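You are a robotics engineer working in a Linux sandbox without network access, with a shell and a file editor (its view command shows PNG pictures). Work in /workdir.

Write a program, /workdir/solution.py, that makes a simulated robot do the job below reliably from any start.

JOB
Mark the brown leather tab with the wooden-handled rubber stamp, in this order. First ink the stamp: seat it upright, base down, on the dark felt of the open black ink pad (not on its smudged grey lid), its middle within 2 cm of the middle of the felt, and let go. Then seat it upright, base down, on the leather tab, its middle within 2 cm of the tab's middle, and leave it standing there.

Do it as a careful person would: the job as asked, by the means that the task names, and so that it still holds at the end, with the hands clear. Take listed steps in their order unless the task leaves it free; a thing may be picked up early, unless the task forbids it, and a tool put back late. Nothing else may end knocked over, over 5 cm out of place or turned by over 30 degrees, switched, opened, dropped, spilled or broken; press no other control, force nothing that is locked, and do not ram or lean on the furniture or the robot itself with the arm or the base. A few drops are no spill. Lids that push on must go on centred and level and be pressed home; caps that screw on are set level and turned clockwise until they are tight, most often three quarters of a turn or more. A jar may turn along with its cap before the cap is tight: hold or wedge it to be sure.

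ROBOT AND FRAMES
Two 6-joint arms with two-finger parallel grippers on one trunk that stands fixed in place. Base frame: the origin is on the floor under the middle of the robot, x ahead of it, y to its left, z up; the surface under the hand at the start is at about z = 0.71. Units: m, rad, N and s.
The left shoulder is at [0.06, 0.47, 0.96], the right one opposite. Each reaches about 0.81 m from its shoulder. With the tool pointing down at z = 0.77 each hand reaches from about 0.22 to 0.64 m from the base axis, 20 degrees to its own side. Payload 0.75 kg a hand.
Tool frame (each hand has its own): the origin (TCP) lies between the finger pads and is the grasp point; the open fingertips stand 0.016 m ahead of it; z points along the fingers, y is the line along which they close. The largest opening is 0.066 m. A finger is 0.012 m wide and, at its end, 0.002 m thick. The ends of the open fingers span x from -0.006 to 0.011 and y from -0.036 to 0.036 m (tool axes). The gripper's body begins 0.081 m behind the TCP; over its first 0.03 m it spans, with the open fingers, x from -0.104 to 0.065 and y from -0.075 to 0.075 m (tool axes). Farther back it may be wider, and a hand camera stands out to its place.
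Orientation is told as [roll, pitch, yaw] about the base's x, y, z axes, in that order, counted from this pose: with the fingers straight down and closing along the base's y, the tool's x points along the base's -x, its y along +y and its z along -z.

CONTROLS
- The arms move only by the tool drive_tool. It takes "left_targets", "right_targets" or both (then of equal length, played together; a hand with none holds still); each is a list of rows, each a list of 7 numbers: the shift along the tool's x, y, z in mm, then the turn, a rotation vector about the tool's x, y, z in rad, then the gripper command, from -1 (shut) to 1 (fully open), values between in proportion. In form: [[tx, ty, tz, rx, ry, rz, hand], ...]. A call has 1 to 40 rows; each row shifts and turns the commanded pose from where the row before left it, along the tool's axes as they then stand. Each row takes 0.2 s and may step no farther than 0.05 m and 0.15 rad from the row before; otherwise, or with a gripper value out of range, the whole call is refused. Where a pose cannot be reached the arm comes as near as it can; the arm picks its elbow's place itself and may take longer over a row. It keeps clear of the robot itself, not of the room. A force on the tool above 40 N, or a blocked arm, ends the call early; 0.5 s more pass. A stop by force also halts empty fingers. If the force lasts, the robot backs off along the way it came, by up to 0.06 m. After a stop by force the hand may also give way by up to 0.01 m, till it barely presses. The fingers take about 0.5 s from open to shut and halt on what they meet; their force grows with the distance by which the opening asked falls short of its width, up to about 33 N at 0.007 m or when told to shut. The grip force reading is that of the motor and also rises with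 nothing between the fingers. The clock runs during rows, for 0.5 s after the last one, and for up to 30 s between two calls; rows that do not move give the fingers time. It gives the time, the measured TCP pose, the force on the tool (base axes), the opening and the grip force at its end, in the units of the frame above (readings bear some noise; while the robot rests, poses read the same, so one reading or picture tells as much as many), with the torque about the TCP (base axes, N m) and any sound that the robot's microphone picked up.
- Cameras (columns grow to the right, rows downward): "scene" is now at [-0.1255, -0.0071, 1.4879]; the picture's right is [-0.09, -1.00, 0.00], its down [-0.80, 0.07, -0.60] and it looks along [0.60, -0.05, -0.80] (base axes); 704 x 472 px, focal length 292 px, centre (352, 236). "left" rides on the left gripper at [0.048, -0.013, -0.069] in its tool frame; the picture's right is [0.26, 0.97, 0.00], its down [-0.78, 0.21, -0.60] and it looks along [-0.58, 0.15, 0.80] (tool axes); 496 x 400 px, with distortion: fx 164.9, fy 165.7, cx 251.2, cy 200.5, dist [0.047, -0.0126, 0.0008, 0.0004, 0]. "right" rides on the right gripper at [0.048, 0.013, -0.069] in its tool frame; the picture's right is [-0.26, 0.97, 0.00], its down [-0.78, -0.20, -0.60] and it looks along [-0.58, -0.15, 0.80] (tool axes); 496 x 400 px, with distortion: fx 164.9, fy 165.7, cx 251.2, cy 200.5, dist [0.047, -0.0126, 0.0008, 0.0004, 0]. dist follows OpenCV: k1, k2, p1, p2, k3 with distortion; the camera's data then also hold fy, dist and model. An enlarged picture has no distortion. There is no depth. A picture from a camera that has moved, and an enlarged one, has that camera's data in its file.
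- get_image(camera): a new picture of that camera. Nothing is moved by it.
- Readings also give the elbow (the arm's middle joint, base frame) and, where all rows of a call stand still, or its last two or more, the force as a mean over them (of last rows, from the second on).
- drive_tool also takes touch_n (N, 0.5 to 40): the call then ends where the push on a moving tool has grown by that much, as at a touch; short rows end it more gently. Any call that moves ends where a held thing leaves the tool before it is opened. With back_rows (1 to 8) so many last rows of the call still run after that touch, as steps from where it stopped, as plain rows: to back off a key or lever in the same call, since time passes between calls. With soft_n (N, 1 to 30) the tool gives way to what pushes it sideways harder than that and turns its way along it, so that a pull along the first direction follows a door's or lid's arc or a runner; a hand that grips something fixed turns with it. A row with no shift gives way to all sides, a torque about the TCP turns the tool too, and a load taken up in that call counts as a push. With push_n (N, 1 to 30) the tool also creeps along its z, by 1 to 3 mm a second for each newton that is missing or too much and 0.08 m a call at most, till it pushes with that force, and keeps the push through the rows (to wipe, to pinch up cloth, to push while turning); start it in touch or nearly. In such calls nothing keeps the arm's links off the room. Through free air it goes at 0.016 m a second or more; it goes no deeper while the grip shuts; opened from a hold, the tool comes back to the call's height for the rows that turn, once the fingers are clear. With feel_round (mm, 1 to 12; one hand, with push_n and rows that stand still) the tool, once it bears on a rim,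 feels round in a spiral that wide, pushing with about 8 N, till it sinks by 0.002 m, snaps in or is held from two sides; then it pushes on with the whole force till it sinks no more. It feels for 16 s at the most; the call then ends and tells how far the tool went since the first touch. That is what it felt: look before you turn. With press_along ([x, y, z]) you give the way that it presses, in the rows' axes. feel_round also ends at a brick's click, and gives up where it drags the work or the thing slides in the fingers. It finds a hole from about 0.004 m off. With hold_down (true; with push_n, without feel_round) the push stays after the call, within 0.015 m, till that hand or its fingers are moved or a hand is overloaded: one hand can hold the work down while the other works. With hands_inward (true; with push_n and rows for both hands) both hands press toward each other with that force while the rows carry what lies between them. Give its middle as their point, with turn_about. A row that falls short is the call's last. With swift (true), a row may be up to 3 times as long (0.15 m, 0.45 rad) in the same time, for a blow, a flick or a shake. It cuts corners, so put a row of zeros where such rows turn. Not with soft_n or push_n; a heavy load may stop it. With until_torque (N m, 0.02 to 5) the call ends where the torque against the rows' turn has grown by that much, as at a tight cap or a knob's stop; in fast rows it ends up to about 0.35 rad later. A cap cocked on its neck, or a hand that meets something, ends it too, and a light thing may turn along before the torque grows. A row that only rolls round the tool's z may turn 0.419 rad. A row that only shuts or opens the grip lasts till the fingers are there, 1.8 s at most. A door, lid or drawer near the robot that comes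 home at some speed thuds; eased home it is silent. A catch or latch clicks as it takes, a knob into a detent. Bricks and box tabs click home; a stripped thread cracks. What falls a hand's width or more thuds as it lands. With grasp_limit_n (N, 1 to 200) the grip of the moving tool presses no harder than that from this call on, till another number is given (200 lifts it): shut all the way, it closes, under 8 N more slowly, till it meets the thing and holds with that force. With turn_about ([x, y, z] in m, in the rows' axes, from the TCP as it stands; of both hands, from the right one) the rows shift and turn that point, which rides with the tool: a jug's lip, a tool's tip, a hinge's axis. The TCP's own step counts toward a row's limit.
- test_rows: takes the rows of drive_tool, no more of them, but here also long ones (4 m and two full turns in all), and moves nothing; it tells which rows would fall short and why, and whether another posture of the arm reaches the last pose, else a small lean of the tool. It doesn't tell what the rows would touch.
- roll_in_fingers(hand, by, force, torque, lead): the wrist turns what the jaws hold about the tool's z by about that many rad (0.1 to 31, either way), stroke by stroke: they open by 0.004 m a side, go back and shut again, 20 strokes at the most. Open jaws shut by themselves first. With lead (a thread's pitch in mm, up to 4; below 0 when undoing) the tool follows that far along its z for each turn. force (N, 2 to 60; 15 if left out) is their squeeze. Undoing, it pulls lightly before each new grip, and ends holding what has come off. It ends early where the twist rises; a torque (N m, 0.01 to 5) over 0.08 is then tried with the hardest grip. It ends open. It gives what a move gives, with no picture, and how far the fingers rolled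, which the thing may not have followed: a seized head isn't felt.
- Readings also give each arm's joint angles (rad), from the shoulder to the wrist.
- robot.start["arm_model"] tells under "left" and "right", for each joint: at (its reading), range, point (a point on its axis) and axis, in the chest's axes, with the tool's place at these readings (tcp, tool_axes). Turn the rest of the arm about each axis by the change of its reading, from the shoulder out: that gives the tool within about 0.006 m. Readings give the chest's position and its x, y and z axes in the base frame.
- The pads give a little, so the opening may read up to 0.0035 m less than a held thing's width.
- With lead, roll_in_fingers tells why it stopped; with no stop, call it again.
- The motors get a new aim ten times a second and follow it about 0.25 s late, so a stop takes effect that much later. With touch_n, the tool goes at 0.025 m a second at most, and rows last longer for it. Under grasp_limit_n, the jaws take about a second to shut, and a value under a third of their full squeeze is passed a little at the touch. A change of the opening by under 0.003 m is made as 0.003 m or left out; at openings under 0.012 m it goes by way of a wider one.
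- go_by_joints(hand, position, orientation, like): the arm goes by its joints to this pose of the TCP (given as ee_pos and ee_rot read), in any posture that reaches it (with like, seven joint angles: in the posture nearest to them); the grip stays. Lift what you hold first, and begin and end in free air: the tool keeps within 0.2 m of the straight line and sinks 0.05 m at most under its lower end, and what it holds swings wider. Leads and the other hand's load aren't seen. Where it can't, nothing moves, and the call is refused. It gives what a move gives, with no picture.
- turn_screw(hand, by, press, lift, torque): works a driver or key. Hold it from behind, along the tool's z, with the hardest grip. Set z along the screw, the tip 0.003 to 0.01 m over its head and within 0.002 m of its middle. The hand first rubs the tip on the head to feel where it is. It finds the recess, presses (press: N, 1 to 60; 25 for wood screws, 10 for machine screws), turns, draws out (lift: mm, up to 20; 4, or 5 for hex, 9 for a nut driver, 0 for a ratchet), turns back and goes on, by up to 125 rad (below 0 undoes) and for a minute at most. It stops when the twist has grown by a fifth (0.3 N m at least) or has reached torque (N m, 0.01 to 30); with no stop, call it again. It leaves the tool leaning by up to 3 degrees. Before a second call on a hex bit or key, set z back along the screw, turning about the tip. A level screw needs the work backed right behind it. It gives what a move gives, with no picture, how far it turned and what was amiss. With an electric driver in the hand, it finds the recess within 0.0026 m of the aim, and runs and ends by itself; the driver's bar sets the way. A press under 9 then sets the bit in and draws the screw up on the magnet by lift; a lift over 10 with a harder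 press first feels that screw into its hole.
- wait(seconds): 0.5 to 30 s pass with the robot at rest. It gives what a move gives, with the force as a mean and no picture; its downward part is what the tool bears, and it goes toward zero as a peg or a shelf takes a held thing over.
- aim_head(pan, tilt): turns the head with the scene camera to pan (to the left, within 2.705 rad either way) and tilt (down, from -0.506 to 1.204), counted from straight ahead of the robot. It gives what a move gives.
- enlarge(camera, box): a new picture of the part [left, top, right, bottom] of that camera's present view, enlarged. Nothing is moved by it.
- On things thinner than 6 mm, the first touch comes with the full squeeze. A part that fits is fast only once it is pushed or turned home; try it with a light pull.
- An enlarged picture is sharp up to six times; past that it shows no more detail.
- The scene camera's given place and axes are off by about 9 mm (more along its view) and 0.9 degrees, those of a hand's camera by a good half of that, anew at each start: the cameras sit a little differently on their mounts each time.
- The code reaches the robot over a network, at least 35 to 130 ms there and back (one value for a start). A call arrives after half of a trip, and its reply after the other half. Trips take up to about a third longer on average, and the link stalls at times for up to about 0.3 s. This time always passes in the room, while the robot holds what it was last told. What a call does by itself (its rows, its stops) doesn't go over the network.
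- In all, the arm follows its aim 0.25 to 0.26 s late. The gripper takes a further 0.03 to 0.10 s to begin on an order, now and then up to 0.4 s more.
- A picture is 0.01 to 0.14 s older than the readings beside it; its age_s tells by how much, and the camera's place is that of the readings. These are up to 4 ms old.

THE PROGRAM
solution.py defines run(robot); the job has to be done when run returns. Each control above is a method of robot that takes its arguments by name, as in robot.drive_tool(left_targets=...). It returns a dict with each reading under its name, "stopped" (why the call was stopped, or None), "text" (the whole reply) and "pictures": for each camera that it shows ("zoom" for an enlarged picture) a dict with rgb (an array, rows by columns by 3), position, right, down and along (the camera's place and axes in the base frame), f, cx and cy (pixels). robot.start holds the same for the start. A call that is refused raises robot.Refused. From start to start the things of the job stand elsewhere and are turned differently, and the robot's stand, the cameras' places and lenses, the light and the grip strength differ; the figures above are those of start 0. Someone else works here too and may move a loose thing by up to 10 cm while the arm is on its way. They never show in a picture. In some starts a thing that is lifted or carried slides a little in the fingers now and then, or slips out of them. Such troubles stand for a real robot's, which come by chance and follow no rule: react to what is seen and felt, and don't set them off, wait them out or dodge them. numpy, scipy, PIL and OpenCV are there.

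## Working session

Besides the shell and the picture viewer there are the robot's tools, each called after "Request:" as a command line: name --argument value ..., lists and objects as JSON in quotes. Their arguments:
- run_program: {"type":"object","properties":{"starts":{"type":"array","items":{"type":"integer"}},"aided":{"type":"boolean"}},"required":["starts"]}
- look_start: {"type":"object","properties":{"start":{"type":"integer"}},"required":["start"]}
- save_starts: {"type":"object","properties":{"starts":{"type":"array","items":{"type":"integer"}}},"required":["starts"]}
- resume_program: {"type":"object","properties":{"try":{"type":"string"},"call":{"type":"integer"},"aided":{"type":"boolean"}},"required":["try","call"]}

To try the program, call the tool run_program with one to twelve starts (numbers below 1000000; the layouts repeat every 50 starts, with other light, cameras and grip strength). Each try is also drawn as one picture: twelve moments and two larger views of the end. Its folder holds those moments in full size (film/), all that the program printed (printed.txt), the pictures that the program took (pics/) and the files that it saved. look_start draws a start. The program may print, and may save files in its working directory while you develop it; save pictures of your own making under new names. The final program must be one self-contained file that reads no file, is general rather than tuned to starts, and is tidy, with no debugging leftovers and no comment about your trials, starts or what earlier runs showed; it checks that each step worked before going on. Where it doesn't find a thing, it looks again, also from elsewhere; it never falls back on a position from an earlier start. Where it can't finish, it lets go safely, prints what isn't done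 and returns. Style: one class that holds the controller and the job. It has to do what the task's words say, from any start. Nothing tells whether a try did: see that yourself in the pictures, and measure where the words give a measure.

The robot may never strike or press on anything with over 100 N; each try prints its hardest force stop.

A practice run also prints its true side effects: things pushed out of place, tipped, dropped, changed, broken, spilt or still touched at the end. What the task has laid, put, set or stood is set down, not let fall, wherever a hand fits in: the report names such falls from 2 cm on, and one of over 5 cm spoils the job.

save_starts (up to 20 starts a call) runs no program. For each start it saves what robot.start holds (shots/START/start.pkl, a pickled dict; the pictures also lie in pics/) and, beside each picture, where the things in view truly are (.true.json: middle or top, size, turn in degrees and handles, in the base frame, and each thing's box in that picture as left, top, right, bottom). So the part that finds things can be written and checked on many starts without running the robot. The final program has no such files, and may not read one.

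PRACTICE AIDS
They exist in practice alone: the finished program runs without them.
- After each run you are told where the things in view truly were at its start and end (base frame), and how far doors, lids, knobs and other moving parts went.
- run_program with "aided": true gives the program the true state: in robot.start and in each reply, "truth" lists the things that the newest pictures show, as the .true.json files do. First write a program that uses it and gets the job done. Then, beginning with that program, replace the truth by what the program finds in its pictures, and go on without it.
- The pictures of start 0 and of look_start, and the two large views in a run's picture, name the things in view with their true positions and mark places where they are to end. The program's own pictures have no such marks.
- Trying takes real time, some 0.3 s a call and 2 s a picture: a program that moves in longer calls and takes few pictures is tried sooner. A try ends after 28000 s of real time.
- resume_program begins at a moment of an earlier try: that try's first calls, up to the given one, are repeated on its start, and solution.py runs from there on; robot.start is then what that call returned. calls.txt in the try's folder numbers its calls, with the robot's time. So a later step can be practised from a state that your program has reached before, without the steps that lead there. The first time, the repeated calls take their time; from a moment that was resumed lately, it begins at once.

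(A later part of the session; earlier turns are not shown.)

Request:
run_program --starts '[42,43,44,45,46,47,48,49,139,88,121,172]' --aided false

```text
start 42: the program ran to its end; ended at 126 s after 81 calls; force stops 0; side effects: none; picture: runs/019_start42/film.png
truly, at the start (base frame, m): rubber stamp middle [0.423, 0.126, 0.749], turned -90.0 degrees; ink pad top [0.338, -0.1, 0.724], turned 123.0 degrees; middle of the leather tab top [0.456, -0.163, 0.713], turned -30.0 degrees; snap tray middle [0.582, 0.123, 0.734], turned -90.0 degrees; ink pad middle [0.308, -0.12, 0.718], turned 123.0 degrees; zip bag middle [0.546, -0.091, 0.711], its own corners [[0.508, -0.129, 0.711], [0.566, -0.141, 0.711], [0.584, -0.058, 0.711], [0.525, -0.046, 0.711]], 100% lying open; leather tab middle [0.456, -0.163, 0.712], turned -120.0 degrees; snap fastener middle [0.528, -0.151, 0.712], turned -56.0 degrees; zip bag middle [0.587, 0.324, 0.742], its own corners [[0.593, 0.386, 0.738], [0.532, 0.354, 0.746], [0.578, 0.264, 0.739], [0.64, 0.299, 0.745]], 100% lying open; snap fastener middle [0.539, -0.168, 0.712], turned -53.0 degrees; snap fastener middle [0.549, -0.151, 0.712], turned -85.0 degrees; zip bag middle [0.564, 0.36, 0.741], its own corners [[0.513, 0.407, 0.749], [0.507, 0.322, 0.732], [0.611, 0.313, 0.747], [0.618, 0.398, 0.739]], 100% lying open; zip bag middle [0.644, 0.325, 0.741], its own corners [[0.689, 0.363, 0.734], [0.62, 0.378, 0.739], [0.601, 0.29, 0.749], [0.671, 0.277, 0.753]], 100% lying open; zip bag middle [0.526, 0.423, 0.741], its own corners [[0.582, 0.434, 0.737], [0.532, 0.482, 0.746], [0.47, 0.414, 0.746], [0.524, 0.369, 0.746]], 100% lying open; bag wad middle [0.604, 0.386, 0.726], turned -93.0 degrees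; zip bag middle [0.552, 0.426, 0.742], its own corners [[0.542, 0.364, 0.743], [0.605, 0.392, 0.744], [0.563, 0.486, 0.741], [0.501, 0.453, 0.751]], 100% lying open
truly, at the end (base frame, m): rubber stamp middle [0.458, -0.16, 0.752], turned -120.0 degrees; ink pad top [0.338, -0.1, 0.724], turned 123.0 degrees; middle of the leather tab top [0.456, -0.163, 0.713], turned -30.0 degrees; zip bag middle [0.526, 0.423, 0.741], its own corners [[0.582, 0.434, 0.737], [0.532, 0.482, 0.746], [0.47, 0.414, 0.746], [0.524, 0.369, 0.746]], 100% lying open; zip bag middle [0.552, 0.426, 0.742], its own corners [[0.542, 0.364, 0.743], [0.605, 0.392, 0.744], [0.563, 0.486, 0.741], [0.501, 0.453, 0.751]], 100% lying open; zip bag middle [0.564, 0.36, 0.741], its own corners [[0.513, 0.407, 0.749], [0.507, 0.322, 0.732], [0.611, 0.313, 0.747], [0.618, 0.398, 0.739]], 100% lying open; zip bag middle [0.565, 0.475, 0.742], its own corners [[0.59, 0.414, 0.739], [0.63, 0.482, 0.74], [0.542, 0.533, 0.751], [0.505, 0.464, 0.751]], 100% lying open; zip bag middle [0.557, 0.504, 0.738], its own corners [[0.559, 0.442, 0.736], [0.615, 0.484, 0.738], [0.558, 0.56, 0.725], [0.503, 0.516, 0.724]], 97% lying open; zip bag middle [0.6, 0.445, 0.74], its own corners [[0.603, 0.378, 0.738], [0.665, 0.43, 0.74], [0.599, 0.509, 0.747], [0.539, 0.455, 0.741]], 100% lying open; zip bag middle [0.587, 0.324, 0.742], its own corners [[0.593, 0.386, 0.738], [0.532, 0.354, 0.746], [0.578, 0.264, 0.739], [0.64, 0.299, 0.745]], 100% lying open; bag wad middle [0.604, 0.464, 0.726], turned -87.0 degrees; bag wad middle [0.604, 0.386, 0.726], turned -93.0 degrees; zip bag middle [0.621, 0.501, 0.743], its own corners [[0.582, 0.542, 0.748], [0.569, 0.483, 0.743], [0.657, 0.462, 0.743], [0.67, 0.521, 0.738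]], 100% lying open; zip bag middle [0.65, 0.439, 0.741], its own corners [[0.65, 0.502, 0.737], [0.591, 0.463, 0.744], [0.647, 0.38, 0.737], [0.706, 0.42, 0.748]], 100% lying open; zip bag middle [0.648, 0.367, 0.74], its own corners [[0.584, 0.391, 0.744], [0.598, 0.322, 0.743], [0.707, 0.343, 0.737], [0.692, 0.41, 0.752]], 100% lying open; plastic basin middle [0.635, 0.424, 0.728], turned -90.0 degrees
The stamp stands on the ink pad.
The stamp stands on the leather tab.

start 43: the program ran to its end; ended at 118 s after 82 calls; force stops 0; side effects: none; picture: runs/019_start43/film.png
truly, at the start (base frame, m): rubber stamp middle [0.25, 0.269, 0.749], turned -90.0 degrees; ink pad top [0.356, 0.069, 0.724], turned 100.0 degrees; middle of the leather tab top [0.397, -0.156, 0.713], turned 127.0 degrees; zip bag middle [0.514, 0.41, 0.741], its own corners [[0.463, 0.457, 0.749], [0.457, 0.372, 0.732], [0.561, 0.363, 0.747], [0.568, 0.448, 0.739]], 100% lying open; zip bag middle [0.537, 0.374, 0.742], its own corners [[0.543, 0.436, 0.738], [0.482, 0.404, 0.746], [0.528, 0.314, 0.739], [0.59, 0.349, 0.745]], 100% lying open; zip bag middle [0.476, 0.473, 0.741], its own corners [[0.532, 0.484, 0.737], [0.482, 0.532, 0.746], [0.42, 0.465, 0.746], [0.474, 0.419, 0.746]], 100% lying open; zip bag middle [0.502, 0.476, 0.742], its own corners [[0.492, 0.414, 0.743], [0.555, 0.442, 0.744], [0.513, 0.536, 0.741], [0.451, 0.503, 0.751]], 100% lying open; zip bag middle [0.595, 0.375, 0.741], its own corners [[0.639, 0.413, 0.734], [0.57, 0.428, 0.739], [0.551, 0.34, 0.749], [0.621, 0.327, 0.753]], 100% lying open; bag wad middle [0.554, 0.436, 0.726], turned -93.0 degrees; zip bag middle [0.598, 0.417, 0.74], its own corners [[0.534, 0.441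, 0.744], [0.548, 0.372, 0.743], [0.657, 0.393, 0.737], [0.642, 0.46, 0.752]], 100% lying open; snap tray middle [0.532, 0.173, 0.734], turned -90.0 degrees; zip bag middle [0.55, 0.495, 0.74], its own corners [[0.553, 0.428, 0.738], [0.615, 0.48, 0.74], [0.549, 0.559, 0.747], [0.489, 0.505, 0.741]], 100% lying open; zip bag middle [0.515, 0.525, 0.742], its own corners [[0.54, 0.464, 0.739], [0.58, 0.532, 0.74], [0.492, 0.583, 0.751], [0.455, 0.514, 0.751]], 100% lying open; zip bag middle [0.648, 0.4, 0.742], its own corners [[0.628, 0.451, 0.749], [0.594, 0.4, 0.739], [0.663, 0.353, 0.747], [0.697, 0.403, 0.75]], 100% lying open; plastic basin middle [0.585, 0.474, 0.728], turned -90.0 degrees; zip bag middle [0.6, 0.489, 0.741], its own corners [[0.6, 0.552, 0.737], [0.541, 0.513, 0.744], [0.597, 0.43, 0.737], [0.656, 0.47, 0.748]], 100% lying open
truly, at the end (base frame, m): rubber stamp middle [0.397, -0.152, 0.752], turned -144.0 degrees; ink pad top [0.356, 0.069, 0.724], turned 100.0 degrees; middle of the leather tab top [0.397, -0.156, 0.713], turned 127.0 degrees; zip bag middle [0.476, 0.473, 0.741], its own corners [[0.532, 0.484, 0.737], [0.482, 0.532, 0.746], [0.42, 0.465, 0.746], [0.474, 0.419, 0.746]], 100% lying open; zip bag middle [0.502, 0.476, 0.742], its own corners [[0.492, 0.414, 0.743], [0.555, 0.442, 0.744], [0.513, 0.536, 0.741], [0.451, 0.503, 0.751]], 100% lying open; zip bag middle [0.514, 0.41, 0.741], its own corners [[0.463, 0.457, 0.749], [0.457, 0.372, 0.732], [0.561, 0.363, 0.747], [0.568, 0.448, 0.739]], 100% lying open; zip bag middle [0.537, 0.374, 0.742], its own corners [[0.543, 0.436, 0.738], [0.482, 0.404, 0.746], [0.528, 0.314, 0.739], [0.59, 0.349, 0.745]], 100% lying open; zip bag middle [0.515, 0.525, 0.742], its own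 corners [[0.54, 0.464, 0.739], [0.58, 0.532, 0.74], [0.492, 0.583, 0.751], [0.455, 0.514, 0.751]], 100% lying open; zip bag middle [0.507, 0.554, 0.738], its own corners [[0.509, 0.492, 0.736], [0.565, 0.534, 0.738], [0.508, 0.61, 0.725], [0.453, 0.566, 0.724]], 97% lying open; zip bag middle [0.55, 0.495, 0.74], its own corners [[0.553, 0.428, 0.738], [0.615, 0.48, 0.74], [0.549, 0.559, 0.747], [0.489, 0.505, 0.741]], 100% lying open; bag wad middle [0.554, 0.436, 0.726], turned -93.0 degrees; bag wad middle [0.554, 0.514, 0.726], turned -87.0 degrees; zip bag middle [0.598, 0.417, 0.74], its own corners [[0.534, 0.441, 0.744], [0.548, 0.372, 0.743], [0.657, 0.393, 0.737], [0.642, 0.46, 0.752]], 100% lying open; zip bag middle [0.595, 0.375, 0.741], its own corners [[0.639, 0.413, 0.734], [0.57, 0.428, 0.739], [0.551, 0.34, 0.749], [0.621, 0.327, 0.753]], 100% lying open; zip bag middle [0.572, 0.551, 0.743], its own corners [[0.532, 0.592, 0.748], [0.519, 0.533, 0.743], [0.607, 0.512, 0.743], [0.62, 0.571, 0.738]], 100% lying open; zip bag middle [0.6, 0.489, 0.741], its own corners [[0.6, 0.552, 0.737], [0.541, 0.513, 0.744], [0.597, 0.43, 0.737], [0.656, 0.47, 0.748]], 100% lying open
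The stamp stands on the ink pad.
The stamp stands on the leather tab.

start 44: the program ran to its end; ended at 129 s after 85 calls; force stops 0; side effects: none; picture: runs/019_start44/film.png
truly, at the start (base frame, m): rubber stamp middle [0.295, 0.216, 0.749], turned -90.0 degrees; ink pad top [0.303, 0.01, 0.724], turned 177.0 degrees; middle of the leather tab top [0.442, -0.273, 0.713], turned -126.0 degrees; leather tab middle [0.442, -0.273, 0.712], turned 144.0 degrees; snap fastener middle [0.528, -0.151, 0.712], turned -56.0 degrees; snap fastener middle [0.539, -0.168, 0.712], turned -53.0 degrees; ink pad middle [0.301, -0.026, 0.718], turned 177.0 degrees; snap fastener middle [0.549, -0.151, 0.712], turned -85.0 degrees; zip bag middle [0.546, -0.091, 0.711], its own corners [[0.508, -0.129, 0.711], [0.566, -0.141, 0.711], [0.584, -0.058, 0.711], [0.525, -0.046, 0.711]], 100% lying open; snap fastener middle [0.561, -0.17, 0.712], turned -86.0 degrees; snap tray middle [0.582, 0.123, 0.734], turned -90.0 degrees; snap fastener middle [0.588, -0.099, 0.712], turned -44.0 degrees; snap fastener middle [0.598, -0.084, 0.712], turned -17.0 degrees; snap fastener middle [0.591, -0.066, 0.712], turned -18.0 degrees; zip bag middle [0.587, 0.324, 0.742], its own corners [[0.593, 0.386, 0.738], [0.532, 0.354, 0.746], [0.578, 0.264, 0.739], [0.64, 0.299, 0.745]], 100% lying open; zip bag middle [0.564, 0.36, 0.741], its own corners [[0.513, 0.407, 0.749], [0.507, 0.322, 0.732], [0.611, 0.313, 0.747], [0.618, 0.398, 0.739]], 100% lying open
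truly, at the end (base frame, m): rubber stamp middle [0.44, -0.275, 0.752], turned 143.0 degrees; ink pad top [0.303, 0.01, 0.724], turned 177.0 degrees; middle of the leather tab top [0.442, -0.273, 0.713], turned -126.0 degrees; zip bag middle [0.526, 0.423, 0.741], its own corners [[0.582, 0.434, 0.737], [0.532, 0.482, 0.746], [0.47, 0.414, 0.746], [0.524, 0.369, 0.746]], 100% lying open; zip bag middle [0.552, 0.426, 0.742], its own corners [[0.542, 0.364, 0.743], [0.605, 0.392, 0.744], [0.563, 0.486, 0.741], [0.501, 0.453, 0.751]], 100% lying open; leather tab middle [0.442, -0.273, 0.712], turned 144.0 degrees; zip bag middle [0.564, 0.36, 0.741], its own corners [[0.513, 0.407, 0.749], [0.507, 0.322, 0.732], [0.611, 0.313, 0.747], [0.618, 0.398, 0.739]], 100% lying open; zip bag middle [0.565, 0.475, 0.742], its own corners [[0.59, 0.414, 0.739], [0.63, 0.482, 0.74], [0.542, 0.533, 0.751], [0.505, 0.464, 0.751]], 100% lying open; zip bag middle [0.557, 0.504, 0.738], its own corners [[0.559, 0.442, 0.736], [0.615, 0.484, 0.738], [0.558, 0.56, 0.725], [0.503, 0.516, 0.724]], 97% lying open; zip bag middle [0.6, 0.445, 0.74], its own corners [[0.603, 0.378, 0.738], [0.665, 0.43, 0.74], [0.599, 0.509, 0.747], [0.539, 0.455, 0.741]], 100% lying open; zip bag middle [0.587, 0.324, 0.742], its own corners [[0.593, 0.386, 0.738], [0.532, 0.354, 0.746], [0.578, 0.264, 0.739], [0.64, 0.299, 0.745]], 100% lying open; bag wad middle [0.604, 0.386, 0.726], turned -93.0 degrees; bag wad middle [0.604, 0.464, 0.726], turned -87.0 degrees; zip bag middle [0.621, 0.501, 0.743], its own corners [[0.582, 0.542, 0.748], [0.569, 0.483, 0.743], [0.657, 0.462, 0.743], [0.67, 0.521, 0.738]], 100% lying open; zip bag middle [0.65, 0.439, 0.741], its own corners [[0.65, 0.502, 0.737], [0.591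, 0.463, 0.744], [0.647, 0.38, 0.737], [0.706, 0.42, 0.748]], 100% lying open; zip bag middle [0.648, 0.367, 0.74], its own corners [[0.584, 0.391, 0.744], [0.598, 0.322, 0.743], [0.707, 0.343, 0.737], [0.692, 0.41, 0.752]], 100% lying open
The stamp stands on the ink pad.
The stamp stands on the leather tab.

start 45: the program ran to its end; ended at 590 s after 371 calls; force stops 0; side effects: none; picture: runs/019_start45/film.png
truly, at the start (base frame, m): rubber stamp middle [0.413, 0.117, 0.749], turned -90.0 degrees; ink pad top [0.264, 0.069, 0.724], turned -93.0 degrees; middle of the leather tab top [0.248, -0.154, 0.713], turned 160.0 degrees; leather tab middle [0.248, -0.154, 0.712], turned 70.0 degrees; snap fastener middle [0.528, -0.151, 0.712], turned -56.0 degrees; snap fastener middle [0.539, -0.168, 0.712], turned -53.0 degrees; snap fastener middle [0.549, -0.151, 0.712], turned -85.0 degrees; snap fastener middle [0.561, -0.17, 0.712], turned -86.0 degrees; zip bag middle [0.546, -0.091, 0.711], its own corners [[0.508, -0.129, 0.711], [0.566, -0.141, 0.711], [0.584, -0.058, 0.711], [0.525, -0.046, 0.711]], 100% lying open; ink pad middle [0.3, 0.067, 0.718], turned -93.0 degrees; snap fastener middle [0.593, -0.117, 0.712], turned -64.0 degrees; snap fastener middle [0.588, -0.099, 0.712], turned -44.0 degrees; snap tray middle [0.582, 0.123, 0.734], turned -90.0 degrees; snap fastener middle [0.598, -0.084, 0.712], turned -17.0 degrees; snap fastener middle [0.591, -0.066, 0.712], turned -18.0 degrees; zip bag middle [0.587, 0.324, 0.742], its own corners [[0.593, 0.386, 0.738], [0.532, 0.354, 0.746], [0.578, 0.264, 0.739], [0.64, 0.299, 0.745]], 100% lying open
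truly, at the end (base frame, m): rubber stamp middle [0.25, -0.152, 0.752], turned -110.0 degrees; ink pad top [0.264, 0.069, 0.724], turned -93.0 degrees; middle of the leather tab top [0.248, -0.154, 0.713], turned 160.0 degrees; zip bag middle [0.526, 0.423, 0.741], its own corners [[0.582, 0.434, 0.737], [0.532, 0.482, 0.746], [0.47, 0.414, 0.746], [0.524, 0.369, 0.746]], 100% lying open; zip bag middle [0.552, 0.426, 0.742], its own corners [[0.542, 0.364, 0.743], [0.605, 0.392, 0.744], [0.563, 0.486, 0.741], [0.501, 0.453, 0.751]], 100% lying open; zip bag middle [0.564, 0.36, 0.741], its own corners [[0.513, 0.407, 0.749], [0.507, 0.322, 0.732], [0.611, 0.313, 0.747], [0.618, 0.398, 0.739]], 100% lying open; zip bag middle [0.565, 0.475, 0.742], its own corners [[0.59, 0.414, 0.739], [0.63, 0.482, 0.74], [0.542, 0.533, 0.751], [0.505, 0.464, 0.751]], 100% lying open; zip bag middle [0.557, 0.504, 0.738], its own corners [[0.559, 0.442, 0.736], [0.615, 0.484, 0.738], [0.558, 0.56, 0.725], [0.503, 0.516, 0.724]], 97% lying open; zip bag middle [0.6, 0.445, 0.74], its own corners [[0.603, 0.378, 0.738], [0.665, 0.43, 0.74], [0.599, 0.509, 0.747], [0.539, 0.455, 0.741]], 100% lying open; zip bag middle [0.587, 0.324, 0.742], its own corners [[0.593, 0.386, 0.738], [0.532, 0.354, 0.746], [0.578, 0.264, 0.739], [0.64, 0.299, 0.745]], 100% lying open; bag wad middle [0.604, 0.464, 0.726], turned -87.0 degrees; bag wad middle [0.604, 0.386, 0.726], turned -93.0 degrees; zip bag middle [0.621, 0.501, 0.743], its own corners [[0.582, 0.542, 0.748], [0.569, 0.483, 0.743], [0.657, 0.462, 0.743], [0.67, 0.521, 0.738]], 100% lying open; zip bag middle [0.65, 0.439, 0.741], its own corners [[0.65, 0.502, 0.737], [0.591, 0.463, 0.744], [0.647, 0.38, 0.737], [0.706, 0.42, 0.748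]], 100% lying open; zip bag middle [0.648, 0.367, 0.74], its own corners [[0.584, 0.391, 0.744], [0.598, 0.322, 0.743], [0.707, 0.343, 0.737], [0.692, 0.41, 0.752]], 100% lying open; plastic basin middle [0.635, 0.424, 0.728], turned -90.0 degrees
The stamp stands on the ink pad.
Beginning the step anew: the leather tab is out of reach with this grip.
Beginning the step anew: the leather tab is out of reach with this grip.
Beginning the step anew: the leather tab is out of reach with this grip.
Beginning the step anew: the leather tab is out of reach with this grip.
Beginning the step anew: the leather tab is out of reach with this grip.
The stamp stands on the leather tab.

start 46: the program ran to its end; ended at 118 s after 81 calls; force stops 0; side effects: none; picture: runs/019_start46/film.png
truly, at the start (base frame, m): rubber stamp middle [0.402, 0.181, 0.749], turned -90.0 degrees; ink pad top [0.271, 0.004, 0.724], turned 160.0 degrees; middle of the leather tab top [0.236, -0.194, 0.713], turned -32.0 degrees; snap fastener middle [0.478, -0.101, 0.712], turned -56.0 degrees; snap fastener middle [0.489, -0.118, 0.712], turned -53.0 degrees; snap fastener middle [0.499, -0.101, 0.712], turned -85.0 degrees; snap fastener middle [0.511, -0.12, 0.712], turned -86.0 degrees; zip bag middle [0.496, -0.041, 0.711], its own corners [[0.458, -0.079, 0.711], [0.516, -0.091, 0.711], [0.534, -0.008, 0.711], [0.475, 0.004, 0.711]], 100% lying open; snap tray middle [0.532, 0.173, 0.734], turned -90.0 degrees; leather tab middle [0.236, -0.194, 0.712], turned -122.0 degrees; ink pad middle [0.259, -0.03, 0.718], turned 160.0 degrees; snap fastener middle [0.543, -0.067, 0.712], turned -64.0 degrees; zip bag middle [0.537, 0.374, 0.742], its own corners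 [[0.543, 0.436, 0.738], [0.482, 0.404, 0.746], [0.528, 0.314, 0.739], [0.59, 0.349, 0.745]], 100% lying open; zip bag middle [0.514, 0.41, 0.741], its own corners [[0.463, 0.457, 0.749], [0.457, 0.372, 0.732], [0.561, 0.363, 0.747], [0.568, 0.448, 0.739]], 100% lying open; shank button middle [0.651, -0.056, 0.714], turned -78.0 degrees; shank button middle [0.662, -0.089, 0.714], turned -45.0 degrees
truly, at the end (base frame, m): rubber stamp middle [0.234, -0.199, 0.752], turned 58.0 degrees; ink pad top [0.271, 0.004, 0.724], turned 160.0 degrees; middle of the leather tab top [0.236, -0.194, 0.713], turned -32.0 degrees; zip bag middle [0.476, 0.473, 0.741], its own corners [[0.532, 0.484, 0.737], [0.482, 0.532, 0.746], [0.42, 0.465, 0.746], [0.474, 0.419, 0.746]], 100% lying open; zip bag middle [0.514, 0.41, 0.741], its own corners [[0.463, 0.457, 0.749], [0.457, 0.372, 0.732], [0.561, 0.363, 0.747], [0.568, 0.448, 0.739]], 100% lying open; zip bag middle [0.502, 0.476, 0.742], its own corners [[0.492, 0.414, 0.743], [0.555, 0.442, 0.744], [0.513, 0.536, 0.741], [0.451, 0.503, 0.751]], 100% lying open; zip bag middle [0.537, 0.374, 0.742], its own corners [[0.543, 0.436, 0.738], [0.482, 0.404, 0.746], [0.528, 0.314, 0.739], [0.59, 0.349, 0.745]], 100% lying open; zip bag middle [0.515, 0.525, 0.742], its own corners [[0.54, 0.464, 0.739], [0.58, 0.532, 0.74], [0.492, 0.583, 0.751], [0.455, 0.514, 0.751]], 100% lying open; zip bag middle [0.507, 0.554, 0.738], its own corners [[0.509, 0.492, 0.736], [0.565, 0.534, 0.738], [0.508, 0.61, 0.725], [0.453, 0.566, 0.724]], 97% lying open; zip bag middle [0.55, 0.495, 0.74], its own corners [[0.553, 0.428, 0.738], [0.615, 0.48, 0.74], [0.549, 0.559, 0.747], [0.489, 0.505, 0.741]], 100% lying open; bag wad middle [0.554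, 0.436, 0.726], turned -93.0 degrees; bag wad middle [0.554, 0.514, 0.726], turned -87.0 degrees; zip bag middle [0.598, 0.417, 0.74], its own corners [[0.534, 0.441, 0.744], [0.548, 0.372, 0.743], [0.657, 0.393, 0.737], [0.642, 0.46, 0.752]], 100% lying open; zip bag middle [0.595, 0.375, 0.741], its own corners [[0.639, 0.413, 0.734], [0.57, 0.428, 0.739], [0.551, 0.34, 0.749], [0.621, 0.327, 0.753]], 100% lying open; zip bag middle [0.572, 0.551, 0.743], its own corners [[0.532, 0.592, 0.748], [0.519, 0.533, 0.743], [0.607, 0.512, 0.743], [0.62, 0.571, 0.738]], 100% lying open; zip bag middle [0.6, 0.489, 0.741], its own corners [[0.6, 0.552, 0.737], [0.541, 0.513, 0.744], [0.597, 0.43, 0.737], [0.656, 0.47, 0.748]], 100% lying open
The stamp stands on the ink pad.
The stamp stands on the leather tab.

start 47: the program ran to its end; ended at 182 s after 127 calls; force stops 0; side effects: none; picture: runs/019_start47/film.png
truly, at the start (base frame, m): rubber stamp middle [0.365, 0.252, 0.749], turned -90.0 degrees; ink pad top [0.506, -0.054, 0.724], turned 40.0 degrees; middle of the leather tab top [0.352, -0.133, 0.713], turned 143.0 degrees; leather tab middle [0.352, -0.133, 0.712], turned 53.0 degrees; ink pad middle [0.483, -0.026, 0.718], turned 40.0 degrees; snap tray middle [0.682, 0.123, 0.734], turned -90.0 degrees; zip bag middle [0.664, 0.36, 0.741], its own corners [[0.613, 0.407, 0.749], [0.607, 0.322, 0.732], [0.711, 0.313, 0.747], [0.718, 0.397, 0.739]], 100% lying open; zip bag middle [0.687, 0.324, 0.742], its own corners [[0.693, 0.386, 0.738], [0.632, 0.354, 0.746], [0.678, 0.264, 0.739], [0.74, 0.299, 0.745]], 100% lying open; zip bag middle [0.646, -0.091, 0.711], its own corners [[0.608, -0.129, 0.711], [0.666, -0.141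, 0.711], [0.684, -0.058, 0.711], [0.625, -0.046, 0.711]], 100% lying open; zip bag middle [0.626, 0.423, 0.741], its own corners [[0.682, 0.433, 0.737], [0.632, 0.482, 0.746], [0.57, 0.414, 0.746], [0.624, 0.368, 0.746]], 100% lying open; zip bag middle [0.652, 0.426, 0.742], its own corners [[0.642, 0.364, 0.743], [0.705, 0.392, 0.744], [0.663, 0.485, 0.741], [0.601, 0.453, 0.751]], 100% lying open
truly, at the end (base frame, m): rubber stamp middle [0.348, -0.128, 0.752], turned -126.0 degrees; ink pad top [0.506, -0.054, 0.724], turned 40.0 degrees; middle of the leather tab top [0.352, -0.133, 0.713], turned 143.0 degrees; zip bag middle [0.626, 0.423, 0.741], its own corners [[0.682, 0.433, 0.737], [0.632, 0.482, 0.746], [0.57, 0.414, 0.746], [0.624, 0.368, 0.746]], 100% lying open; zip bag middle [0.652, 0.426, 0.742], its own corners [[0.642, 0.364, 0.743], [0.705, 0.392, 0.744], [0.663, 0.485, 0.741], [0.601, 0.453, 0.751]], 100% lying open; leather tab middle [0.352, -0.133, 0.712], turned 53.0 degrees; zip bag middle [0.664, 0.36, 0.741], its own corners [[0.613, 0.407, 0.749], [0.607, 0.322, 0.732], [0.711, 0.313, 0.747], [0.718, 0.397, 0.739]], 100% lying open; zip bag middle [0.657, 0.504, 0.738], its own corners [[0.659, 0.442, 0.736], [0.715, 0.484, 0.738], [0.658, 0.56, 0.725], [0.603, 0.516, 0.724]], 97% lying open; zip bag middle [0.665, 0.475, 0.742], its own corners [[0.69, 0.414, 0.739], [0.73, 0.482, 0.74], [0.642, 0.533, 0.751], [0.605, 0.464, 0.751]], 100% lying open; zip bag middle [0.687, 0.324, 0.742], its own corners [[0.693, 0.386, 0.738], [0.632, 0.354, 0.746], [0.678, 0.264, 0.739], [0.74, 0.299, 0.745]], 100% lying open; zip bag middle [0.7, 0.445, 0.74], its own corners [[0.703, 0.378, 0.738], [0.765, 0.43, 0.74], [0.699, 0.509, 0.747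], [0.639, 0.455, 0.741]], 100% lying open; bag wad middle [0.704, 0.386, 0.726], turned -93.0 degrees; bag wad middle [0.704, 0.464, 0.726], turned -87.0 degrees; zip bag middle [0.721, 0.501, 0.743], its own corners [[0.682, 0.542, 0.748], [0.669, 0.483, 0.743], [0.757, 0.462, 0.743], [0.77, 0.521, 0.738]], 100% lying open
The stamp stands on the ink pad.
The stamp stands on the leather tab.

start 48: the program ran to its end; ended at 120 s after 81 calls; force stops 0; side effects: none; picture: runs/019_start48/film.png
truly, at the start (base frame, m): rubber stamp middle [0.358, 0.172, 0.749], turned -90.0 degrees; ink pad top [0.412, -0.041, 0.724], turned 105.0 degrees; middle of the leather tab top [0.395, -0.255, 0.713], turned -92.0 degrees; leather tab middle [0.395, -0.255, 0.712], turned 178.0 degrees; ink pad middle [0.377, -0.05, 0.718], turned 105.0 degrees; snap tray middle [0.582, 0.173, 0.734], turned -90.0 degrees; snap fastener middle [0.528, -0.101, 0.712], turned -56.0 degrees; snap fastener middle [0.539, -0.118, 0.712], turned -53.0 degrees; zip bag middle [0.546, -0.041, 0.711], its own corners [[0.508, -0.079, 0.711], [0.566, -0.091, 0.711], [0.584, -0.008, 0.711], [0.525, 0.004, 0.711]], 100% lying open; snap fastener middle [0.549, -0.101, 0.712], turned -85.0 degrees; snap fastener middle [0.561, -0.12, 0.712], turned -86.0 degrees; zip bag middle [0.587, 0.374, 0.742], its own corners [[0.593, 0.436, 0.738], [0.532, 0.404, 0.746], [0.578, 0.314, 0.739], [0.64, 0.349, 0.745]], 100% lying open; shirt button middle [0.659, -0.008, 0.711], turned -24.0 degrees; zip bag middle [0.564, 0.41, 0.741], its own corners [[0.513, 0.457, 0.749], [0.507, 0.372, 0.732], [0.611, 0.363, 0.747], [0.618, 0.448, 0.739]], 100% lying open; zip bag middle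 [0.645, 0.375, 0.741], its own corners [[0.689, 0.413, 0.734], [0.62, 0.428, 0.739], [0.601, 0.34, 0.749], [0.671, 0.327, 0.753]], 100% lying open; zip bag middle [0.526, 0.473, 0.741], its own corners [[0.582, 0.484, 0.737], [0.532, 0.532, 0.746], [0.47, 0.464, 0.746], [0.524, 0.419, 0.746]], 100% lying open
truly, at the end (base frame, m): rubber stamp middle [0.397, -0.255, 0.752], turned -3.0 degrees; ink pad top [0.412, -0.041, 0.724], turned 105.0 degrees; middle of the leather tab top [0.395, -0.255, 0.713], turned -92.0 degrees; zip bag middle [0.526, 0.473, 0.741], its own corners [[0.582, 0.484, 0.737], [0.532, 0.532, 0.746], [0.47, 0.464, 0.746], [0.524, 0.419, 0.746]], 100% lying open; zip bag middle [0.552, 0.476, 0.742], its own corners [[0.542, 0.414, 0.743], [0.605, 0.442, 0.744], [0.563, 0.536, 0.741], [0.501, 0.503, 0.751]], 100% lying open; zip bag middle [0.564, 0.41, 0.741], its own corners [[0.513, 0.457, 0.749], [0.507, 0.372, 0.732], [0.611, 0.363, 0.747], [0.618, 0.448, 0.739]], 100% lying open; leather tab middle [0.395, -0.255, 0.712], turned 178.0 degrees; zip bag middle [0.565, 0.525, 0.742], its own corners [[0.59, 0.464, 0.739], [0.63, 0.532, 0.74], [0.542, 0.583, 0.751], [0.505, 0.514, 0.751]], 100% lying open; zip bag middle [0.587, 0.374, 0.742], its own corners [[0.593, 0.436, 0.738], [0.532, 0.404, 0.746], [0.578, 0.314, 0.739], [0.64, 0.349, 0.745]], 100% lying open; zip bag middle [0.557, 0.554, 0.738], its own corners [[0.559, 0.492, 0.736], [0.615, 0.534, 0.738], [0.558, 0.61, 0.725], [0.503, 0.566, 0.724]], 97% lying open; zip bag middle [0.6, 0.495, 0.74], its own corners [[0.603, 0.428, 0.738], [0.665, 0.48, 0.74], [0.599, 0.559, 0.747], [0.539, 0.505, 0.741]], 100% lying open; bag wad middle [0.604, 0.436, 0.726], turned -93.0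 degrees; bag wad middle [0.604, 0.514, 0.726], turned -87.0 degrees; zip bag middle [0.622, 0.551, 0.743], its own corners [[0.582, 0.592, 0.748], [0.569, 0.533, 0.743], [0.657, 0.512, 0.743], [0.67, 0.571, 0.738]], 100% lying open; zip bag middle [0.648, 0.417, 0.74], its own corners [[0.584, 0.441, 0.744], [0.598, 0.372, 0.743], [0.707, 0.393, 0.737], [0.692, 0.46, 0.752]], 100% lying open; zip bag middle [0.645, 0.375, 0.741], its own corners [[0.689, 0.413, 0.734], [0.62, 0.428, 0.739], [0.601, 0.34, 0.749], [0.671, 0.327, 0.753]], 100% lying open
The stamp stands on the ink pad.
The stamp stands on the leather tab.

start 49: the program ran to its end; ended at 125 s after 84 calls; force stops 0; side effects: none; picture: runs/019_start49/film.png
truly, at the start (base frame, m): rubber stamp middle [0.355, 0.112, 0.749], turned -45.0 degrees; ink pad top [0.413, 0.003, 0.724], turned -153.0 degrees; middle of the leather tab top [0.49, -0.163, 0.713], turned 62.0 degrees; leather tab middle [0.49, -0.163, 0.712], turned -28.0 degrees; ink pad middle [0.43, -0.029, 0.718], turned -153.0 degrees; snap tray middle [0.536, 0.287, 0.734], turned -45.0 degrees; zip bag middle [0.398, 0.432, 0.742], its own corners [[0.359, 0.48, 0.738], [0.338, 0.415, 0.746], [0.434, 0.384, 0.739], [0.453, 0.452, 0.745]], 100% lying open; zip bag middle [0.356, 0.441, 0.741], its own corners [[0.287, 0.438, 0.749], [0.343, 0.374, 0.732], [0.423, 0.441, 0.747], [0.368, 0.506, 0.739]], 100% lying open; zip bag middle [0.663, 0.11, 0.711], its own corners [[0.662, 0.056, 0.711], [0.712, 0.088, 0.711], [0.666, 0.16, 0.711], [0.616, 0.127, 0.711]], 100% lying open; zip bag middle [0.438, 0.473, 0.741], its own corners [[0.443, 0.532, 0.734], [0.384, 0.494, 0.739], [0.432, 0.418, 0.749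], [0.491, 0.459, 0.753]], 100% lying open; zip bag middle [0.285, 0.459, 0.741], its own corners [[0.317, 0.506, 0.737], [0.247, 0.504, 0.746], [0.252, 0.414, 0.746], [0.322, 0.419, 0.746]], 100% lying open; zip bag middle [0.301, 0.479, 0.742], its own corners [[0.338, 0.428, 0.743], [0.363, 0.493, 0.744], [0.267, 0.529, 0.741], [0.246, 0.463, 0.751]], 100% lying open; bag wad middle [0.366, 0.488, 0.726], turned -48.0 degrees; zip bag middle [0.41, 0.506, 0.74], its own corners [[0.349, 0.477, 0.744], [0.407, 0.438, 0.743], [0.469, 0.53, 0.737], [0.411, 0.567, 0.752]], 100% lying open; snap fastener middle [0.729, 0.064, 0.712], turned -41.0 degrees; zip bag middle [0.322, 0.526, 0.74], its own corners [[0.371, 0.482, 0.738], [0.378, 0.562, 0.74], [0.276, 0.571, 0.747], [0.271, 0.491, 0.741]], 100% lying open
truly, at the end (base frame, m): rubber stamp middle [0.491, -0.165, 0.752], turned -29.0 degrees; ink pad top [0.414, 0.003, 0.724], turned -153.0 degrees; middle of the leather tab top [0.49, -0.163, 0.713], turned 63.0 degrees; zip bag middle [0.356, 0.441, 0.741], its own corners [[0.287, 0.438, 0.749], [0.343, 0.374, 0.732], [0.423, 0.441, 0.747], [0.368, 0.506, 0.739]], 100% lying open; zip bag middle [0.398, 0.432, 0.742], its own corners [[0.359, 0.48, 0.738], [0.338, 0.415, 0.746], [0.434, 0.384, 0.739], [0.453, 0.452, 0.745]], 100% lying open; zip bag middle [0.301, 0.479, 0.742], its own corners [[0.338, 0.428, 0.743], [0.363, 0.493, 0.744], [0.267, 0.529, 0.741], [0.246, 0.463, 0.751]], 100% lying open; zip bag middle [0.285, 0.459, 0.741], its own corners [[0.317, 0.506, 0.737], [0.247, 0.504, 0.746], [0.252, 0.414, 0.746], [0.322, 0.419, 0.746]], 100% lying open; zip bag middle [0.438, 0.473, 0.741], its own corners [[0.443, 0.532, 0.734], [0.384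, 0.494, 0.739], [0.432, 0.418, 0.749], [0.491, 0.459, 0.753]], 100% lying open; zip bag middle [0.41, 0.506, 0.74], its own corners [[0.349, 0.477, 0.744], [0.407, 0.438, 0.743], [0.469, 0.53, 0.737], [0.411, 0.567, 0.752]], 100% lying open; bag wad middle [0.366, 0.488, 0.726], turned -48.0 degrees; zip bag middle [0.322, 0.526, 0.74], its own corners [[0.371, 0.482, 0.738], [0.378, 0.562, 0.74], [0.276, 0.571, 0.747], [0.271, 0.491, 0.741]], 100% lying open; zip bag middle [0.275, 0.523, 0.742], its own corners [[0.337, 0.498, 0.739], [0.317, 0.575, 0.74], [0.219, 0.548, 0.751], [0.241, 0.473, 0.751]], 100% lying open; zip bag middle [0.361, 0.558, 0.741], its own corners [[0.316, 0.603, 0.737], [0.303, 0.533, 0.744], [0.401, 0.514, 0.737], [0.414, 0.584, 0.748]], 100% lying open; zip bag middle [0.457, 0.529, 0.742], its own corners [[0.408, 0.55, 0.749], [0.42, 0.491, 0.739], [0.502, 0.506, 0.747], [0.49, 0.566, 0.75]], 100% lying open; plastic basin middle [0.361, 0.537, 0.728], turned -45.0 degrees; bag wad middle [0.311, 0.543, 0.726], turned -42.0 degrees
The stamp stands on the ink pad.
The stamp stands on the leather tab.

start 139: the program ran to its end; ended at 126 s after 78 calls; force stops 0; side effects: none; picture: runs/019_start139/film.png
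truly, at the start (base frame, m): rubber stamp middle [0.279, 0.167, 0.749], turned -90.0 degrees; ink pad top [0.381, -0.025, 0.724], turned 99.0 degrees; middle of the leather tab top [0.405, -0.146, 0.713], turned 93.0 degrees; snap tray middle [0.532, 0.123, 0.734], turned -90.0 degrees; zip bag middle [0.537, 0.324, 0.742], its own corners [[0.543, 0.386, 0.738], [0.482, 0.354, 0.746], [0.528, 0.264, 0.739], [0.59, 0.299, 0.745]], 100% lying open; zip bag middle [0.514, 0.36, 0.741], its own corners [[0.463, 0.407, 0.749], [0.457, 0.322, 0.732], [0.561, 0.313, 0.747], [0.568, 0.398, 0.739]], 100% lying open; zip bag middle [0.594, 0.325, 0.741], its own corners [[0.639, 0.363, 0.734], [0.57, 0.378, 0.739], [0.551, 0.29, 0.749], [0.621, 0.277, 0.753]], 100% lying open; zip bag middle [0.476, 0.423, 0.741], its own corners [[0.532, 0.434, 0.737], [0.482, 0.482, 0.746], [0.42, 0.415, 0.746], [0.474, 0.369, 0.746]], 100% lying open; zip bag middle [0.502, 0.426, 0.742], its own corners [[0.492, 0.364, 0.743], [0.555, 0.392, 0.744], [0.513, 0.486, 0.741], [0.451, 0.453, 0.751]], 100% lying open; bag wad middle [0.554, 0.386, 0.726], turned -93.0 degrees; zip bag middle [0.598, 0.367, 0.74], its own corners [[0.534, 0.391, 0.744], [0.548, 0.322, 0.743], [0.657, 0.343, 0.737], [0.642, 0.41, 0.752]], 100% lying open; leather tab middle [0.405, -0.146, 0.712], turned 3.0 degrees; zip bag middle [0.648, 0.35, 0.742], its own corners [[0.628, 0.401, 0.749], [0.594, 0.35, 0.739], [0.663, 0.303, 0.747], [0.697, 0.353, 0.75]], 100% lying open; zip bag middle [0.55, 0.445, 0.74], its own corners [[0.553, 0.378, 0.738], [0.615, 0.43, 0.74], [0.549, 0.509, 0.747], [0.489, 0.455, 0.741]], 100% lying open; ink pad middle [0.345, -0.031, 0.718], turned 99.0 degrees; snap fastener middle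 [0.478, -0.151, 0.712], turned -56.0 degrees
truly, at the end (base frame, m): rubber stamp middle [0.409, -0.145, 0.752], turned 2.0 degrees; ink pad top [0.381, -0.025, 0.724], turned 99.0 degrees; middle of the leather tab top [0.405, -0.146, 0.713], turned 93.0 degrees; zip bag middle [0.476, 0.423, 0.741], its own corners [[0.532, 0.434, 0.737], [0.482, 0.482, 0.746], [0.42, 0.415, 0.746], [0.474, 0.369, 0.746]], 100% lying open; zip bag middle [0.502, 0.426, 0.742], its own corners [[0.492, 0.364, 0.743], [0.555, 0.392, 0.744], [0.513, 0.486, 0.741], [0.451, 0.453, 0.751]], 100% lying open; zip bag middle [0.515, 0.475, 0.742], its own corners [[0.54, 0.414, 0.739], [0.58, 0.482, 0.74], [0.492, 0.533, 0.751], [0.455, 0.464, 0.751]], 100% lying open; zip bag middle [0.514, 0.36, 0.741], its own corners [[0.463, 0.407, 0.749], [0.457, 0.322, 0.732], [0.561, 0.313, 0.747], [0.568, 0.398, 0.739]], 100% lying open; zip bag middle [0.507, 0.504, 0.738], its own corners [[0.509, 0.442, 0.736], [0.565, 0.484, 0.738], [0.508, 0.56, 0.725], [0.453, 0.516, 0.724]], 97% lying open; zip bag middle [0.55, 0.445, 0.74], its own corners [[0.553, 0.378, 0.738], [0.615, 0.43, 0.74], [0.549, 0.509, 0.747], [0.489, 0.455, 0.741]], 100% lying open; zip bag middle [0.537, 0.324, 0.742], its own corners [[0.543, 0.386, 0.738], [0.482, 0.354, 0.746], [0.528, 0.264, 0.739], [0.59, 0.299, 0.745]], 100% lying open; bag wad middle [0.554, 0.464, 0.726], turned -87.0 degrees; bag wad middle [0.554, 0.386, 0.726], turned -93.0 degrees; zip bag middle [0.571, 0.501, 0.743], its own corners [[0.532, 0.542, 0.748], [0.519, 0.483, 0.743], [0.607, 0.462, 0.743], [0.62, 0.521, 0.738]], 100% lying open; zip bag middle [0.6, 0.439, 0.741], its own corners [[0.6, 0.502, 0.737], [0.541, 0.463, 0.744],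 [0.597, 0.38, 0.737], [0.656, 0.42, 0.748]], 100% lying open; zip bag middle [0.598, 0.367, 0.74], its own corners [[0.534, 0.391, 0.744], [0.548, 0.322, 0.743], [0.657, 0.343, 0.737], [0.642, 0.41, 0.752]], 100% lying open; plastic basin middle [0.585, 0.424, 0.728], turned -90.0 degrees
The stamp stands on the ink pad.
The stamp stands on the leather tab.

start 88: the program ran to its end; ended at 137 s after 93 calls; force stops 0; side effects: none; picture: runs/019_start88/film.png
truly, at the start (base frame, m): rubber stamp middle [0.335, 0.12, 0.749], turned -45.0 degrees; ink pad top [0.513, 0.008, 0.724], turned -179.0 degrees; middle of the leather tab top [0.489, -0.22, 0.713], turned 79.0 degrees; leather tab middle [0.489, -0.22, 0.712], turned -11.0 degrees; snap tray middle [0.466, 0.287, 0.734], turned -45.0 degrees; ink pad middle [0.513, -0.028, 0.718], turned -179.0 degrees; zip bag middle [0.592, 0.11, 0.711], its own corners [[0.591, 0.056, 0.711], [0.642, 0.088, 0.711], [0.595, 0.16, 0.711], [0.545, 0.127, 0.711]], 100% lying open; zip bag middle [0.327, 0.432, 0.742], its own corners [[0.288, 0.48, 0.738], [0.268, 0.415, 0.746], [0.363, 0.384, 0.739], [0.382, 0.452, 0.745]], 100% lying open; zip bag middle [0.286, 0.441, 0.741], its own corners [[0.216, 0.438, 0.749], [0.272, 0.374, 0.732], [0.353, 0.441, 0.747], [0.297, 0.506, 0.739]], 100% lying open; zip bag middle [0.367, 0.473, 0.741], its own corners [[0.372, 0.532, 0.734], [0.313, 0.494, 0.739], [0.362, 0.418, 0.749], [0.42, 0.459, 0.753]], 100% lying open
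truly, at the end (base frame, m): rubber stamp middle [0.486, -0.22, 0.752], turned -11.0 degrees; ink pad top [0.513, 0.008, 0.724], turned -179.0 degrees; middle of the leather tab top [0.489, -0.22, 0.713], turned 78.0 degrees; zip bag middle [0.327, 0.432, 0.742], its own corners [[0.288, 0.48, 0.738], [0.268, 0.415, 0.746], [0.363, 0.384, 0.739], [0.382, 0.452, 0.745]], 100% lying open; zip bag middle [0.367, 0.473, 0.741], its own corners [[0.372, 0.532, 0.734], [0.313, 0.494, 0.739], [0.362, 0.418, 0.749], [0.42, 0.459, 0.753]], 100% lying open; zip bag middle [0.286, 0.441, 0.741], its own corners [[0.216, 0.438, 0.749], [0.272, 0.374, 0.732], [0.353, 0.441, 0.747], [0.297, 0.506, 0.739]], 100% lying open; zip bag middle [0.34, 0.506, 0.74], its own corners [[0.278, 0.477, 0.744], [0.336, 0.438, 0.743], [0.399, 0.53, 0.737], [0.341, 0.567, 0.752]], 100% lying open; zip bag middle [0.387, 0.529, 0.742], its own corners [[0.337, 0.55, 0.749], [0.349, 0.491, 0.739], [0.432, 0.506, 0.747], [0.42, 0.566, 0.75]], 100% lying open; bag wad middle [0.296, 0.488, 0.726], turned -48.0 degrees; zip bag middle [0.231, 0.479, 0.742], its own corners [[0.267, 0.428, 0.743], [0.292, 0.493, 0.744], [0.196, 0.529, 0.741], [0.175, 0.463, 0.751]], 100% lying open; zip bag middle [0.396, 0.55, 0.738], its own corners [[0.339, 0.587, 0.743], [0.345, 0.507, 0.731], [0.446, 0.512, 0.733], [0.442, 0.592, 0.73]], 100% lying open; zip bag middle [0.251, 0.526, 0.74], its own corners [[0.3, 0.482, 0.738], [0.307, 0.562, 0.74], [0.205, 0.571, 0.747], [0.201, 0.491, 0.741]], 100% lying open; zip bag middle [0.214, 0.459, 0.741], its own corners [[0.247, 0.506, 0.737], [0.177, 0.504, 0.746], [0.181, 0.414, 0.746], [0.251, 0.419, 0.746]], 100% lying open; zip bag middle [0.29, 0.558, 0.741], its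 own corners [[0.246, 0.603, 0.737], [0.232, 0.533, 0.744], [0.33, 0.514, 0.737], [0.343, 0.584, 0.748]], 100% lying open; plastic basin middle [0.291, 0.537, 0.728], turned -45.0 degrees; zip bag middle [0.316, 0.595, 0.741], its own corners [[0.323, 0.531, 0.737], [0.376, 0.578, 0.739], [0.311, 0.655, 0.745], [0.258, 0.61, 0.738]], 100% lying open
The stamp stands on the ink pad.
The stamp stands on the leather tab.

start 121: the program ran to its end; ended at 116 s after 78 calls; force stops 0; side effects: none; picture: runs/019_start121/film.png
truly, at the start (base frame, m): rubber stamp middle [0.324, 0.091, 0.749], turned -90.0 degrees; ink pad top [0.305, -0.033, 0.724], turned -139.0 degrees; middle of the leather tab top [0.287, -0.257, 0.713], turned 159.0 degrees; snap fastener middle [0.489, -0.218, 0.712], turned -53.0 degrees; snap fastener middle [0.478, -0.201, 0.712], turned -56.0 degrees; snap fastener middle [0.511, -0.22, 0.712], turned -86.0 degrees; snap fastener middle [0.499, -0.201, 0.712], turned -85.0 degrees; snap tray middle [0.532, 0.073, 0.734], turned -90.0 degrees; zip bag middle [0.496, -0.141, 0.711], its own corners [[0.458, -0.179, 0.711], [0.516, -0.191, 0.711], [0.534, -0.108, 0.711], [0.475, -0.096, 0.711]], 100% lying open; snap fastener middle [0.543, -0.167, 0.712], turned -64.0 degrees; shirt button middle [0.582, -0.211, 0.711], turned -41.0 degrees; ink pad middle [0.329, -0.06, 0.718], turned -139.0 degrees; snap fastener middle [0.538, -0.149, 0.712], turned -44.0 degrees; leather tab middle [0.287, -0.257, 0.712], turned 69.0 degrees; snap fastener middle [0.548, -0.134, 0.712], turned -17.0 degrees; shirt button middle [0.603, -0.196, 0.711], turned -82.0 degrees
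truly, at the end (base frame, m): rubber stamp middle [0.286, -0.259, 0.752], turned -110.0 degrees; ink pad top [0.305, -0.033, 0.724], turned -139.0 degrees; middle of the leather tab top [0.287, -0.257, 0.713], turned 159.0 degrees; zip bag middle [0.476, 0.373, 0.741], its own corners [[0.532, 0.384, 0.737], [0.482, 0.432, 0.746], [0.42, 0.365, 0.746], [0.474, 0.319, 0.746]], 100% lying open; zip bag middle [0.502, 0.376, 0.742], its own corners [[0.492, 0.314, 0.743], [0.555, 0.342, 0.744], [0.513, 0.436, 0.741], [0.451, 0.403, 0.751]], 100% lying open; zip bag middle [0.507, 0.454, 0.738], its own corners [[0.509, 0.392, 0.736], [0.565, 0.434, 0.738], [0.508, 0.51, 0.725], [0.453, 0.466, 0.724]], 97% lying open; zip bag middle [0.515, 0.425, 0.742], its own corners [[0.54, 0.364, 0.739], [0.58, 0.432, 0.74], [0.492, 0.483, 0.751], [0.455, 0.414, 0.751]], 100% lying open; zip bag middle [0.514, 0.31, 0.741], its own corners [[0.463, 0.357, 0.749], [0.457, 0.272, 0.732], [0.561, 0.263, 0.747], [0.568, 0.348, 0.739]], 100% lying open; zip bag middle [0.55, 0.395, 0.74], its own corners [[0.553, 0.328, 0.738], [0.615, 0.38, 0.74], [0.549, 0.459, 0.747], [0.489, 0.405, 0.741]], 100% lying open; zip bag middle [0.571, 0.451, 0.743], its own corners [[0.532, 0.492, 0.748], [0.519, 0.433, 0.743], [0.607, 0.412, 0.743], [0.62, 0.471, 0.738]], 100% lying open; leather tab middle [0.287, -0.257, 0.712], turned 69.0 degrees; bag wad middle [0.554, 0.414, 0.726], turned -87.0 degrees; zip bag middle [0.537, 0.274, 0.742], its own corners [[0.543, 0.336, 0.738], [0.482, 0.304, 0.746], [0.528, 0.214, 0.739], [0.59, 0.249, 0.745]], 100% lying open; bag wad middle [0.554, 0.336, 0.726], turned -93.0 degrees; zip bag middle [0.586, 0.475, 0.738], its own corners [[0.559, 0.42, 0.738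], [0.628, 0.43, 0.734], [0.615, 0.526, 0.744], [0.546, 0.518, 0.738]], 100% lying open; zip bag middle [0.6, 0.389, 0.741], its own corners [[0.6, 0.452, 0.737], [0.541, 0.413, 0.744], [0.597, 0.33, 0.737], [0.656, 0.37, 0.748]], 100% lying open
The stamp stands on the ink pad.
The stamp stands on the leather tab.

start 172: the program ran to its end; ended at 139 s after 93 calls; force stops 0; side effects: none; picture: runs/019_start172/film.png
truly, at the start (base frame, m): rubber stamp middle [0.329, 0.047, 0.749], turned -90.0 degrees; ink pad top [0.427, -0.01, 0.724], turned -172.0 degrees; middle of the leather tab top [0.288, -0.33, 0.713], turned 54.0 degrees; leather tab middle [0.288, -0.33, 0.712], turned -36.0 degrees; zip bag middle [0.546, -0.141, 0.711], its own corners [[0.508, -0.179, 0.711], [0.566, -0.191, 0.711], [0.584, -0.108, 0.711], [0.525, -0.095, 0.711]], 100% lying open; ink pad middle [0.432, -0.046, 0.718], turned -172.0 degrees; snap tray middle [0.582, 0.074, 0.734], turned -90.0 degrees; shank button middle [0.712, -0.189, 0.714], turned -45.0 degrees; shank button middle [0.71, -0.171, 0.714], turned 34.0 degrees; shank button middle [0.72, -0.146, 0.714], turned -61.0 degrees; shank button middle [0.743, -0.159, 0.714], turned -46.0 degrees; shank button middle [0.739, -0.14, 0.714], turned 65.0 degrees; shank button middle [0.76, -0.167, 0.714], turned -55.0 degrees; shank button middle [0.735, -0.119, 0.714], turned -43.0 degrees; shank button middle [0.761, -0.145, 0.714], turned -87.0 degrees; zip bag middle [0.587, 0.274, 0.742], its own corners [[0.593, 0.336, 0.738], [0.532, 0.304, 0.746], [0.578, 0.215, 0.739], [0.64, 0.249, 0.745]], 100% lying open
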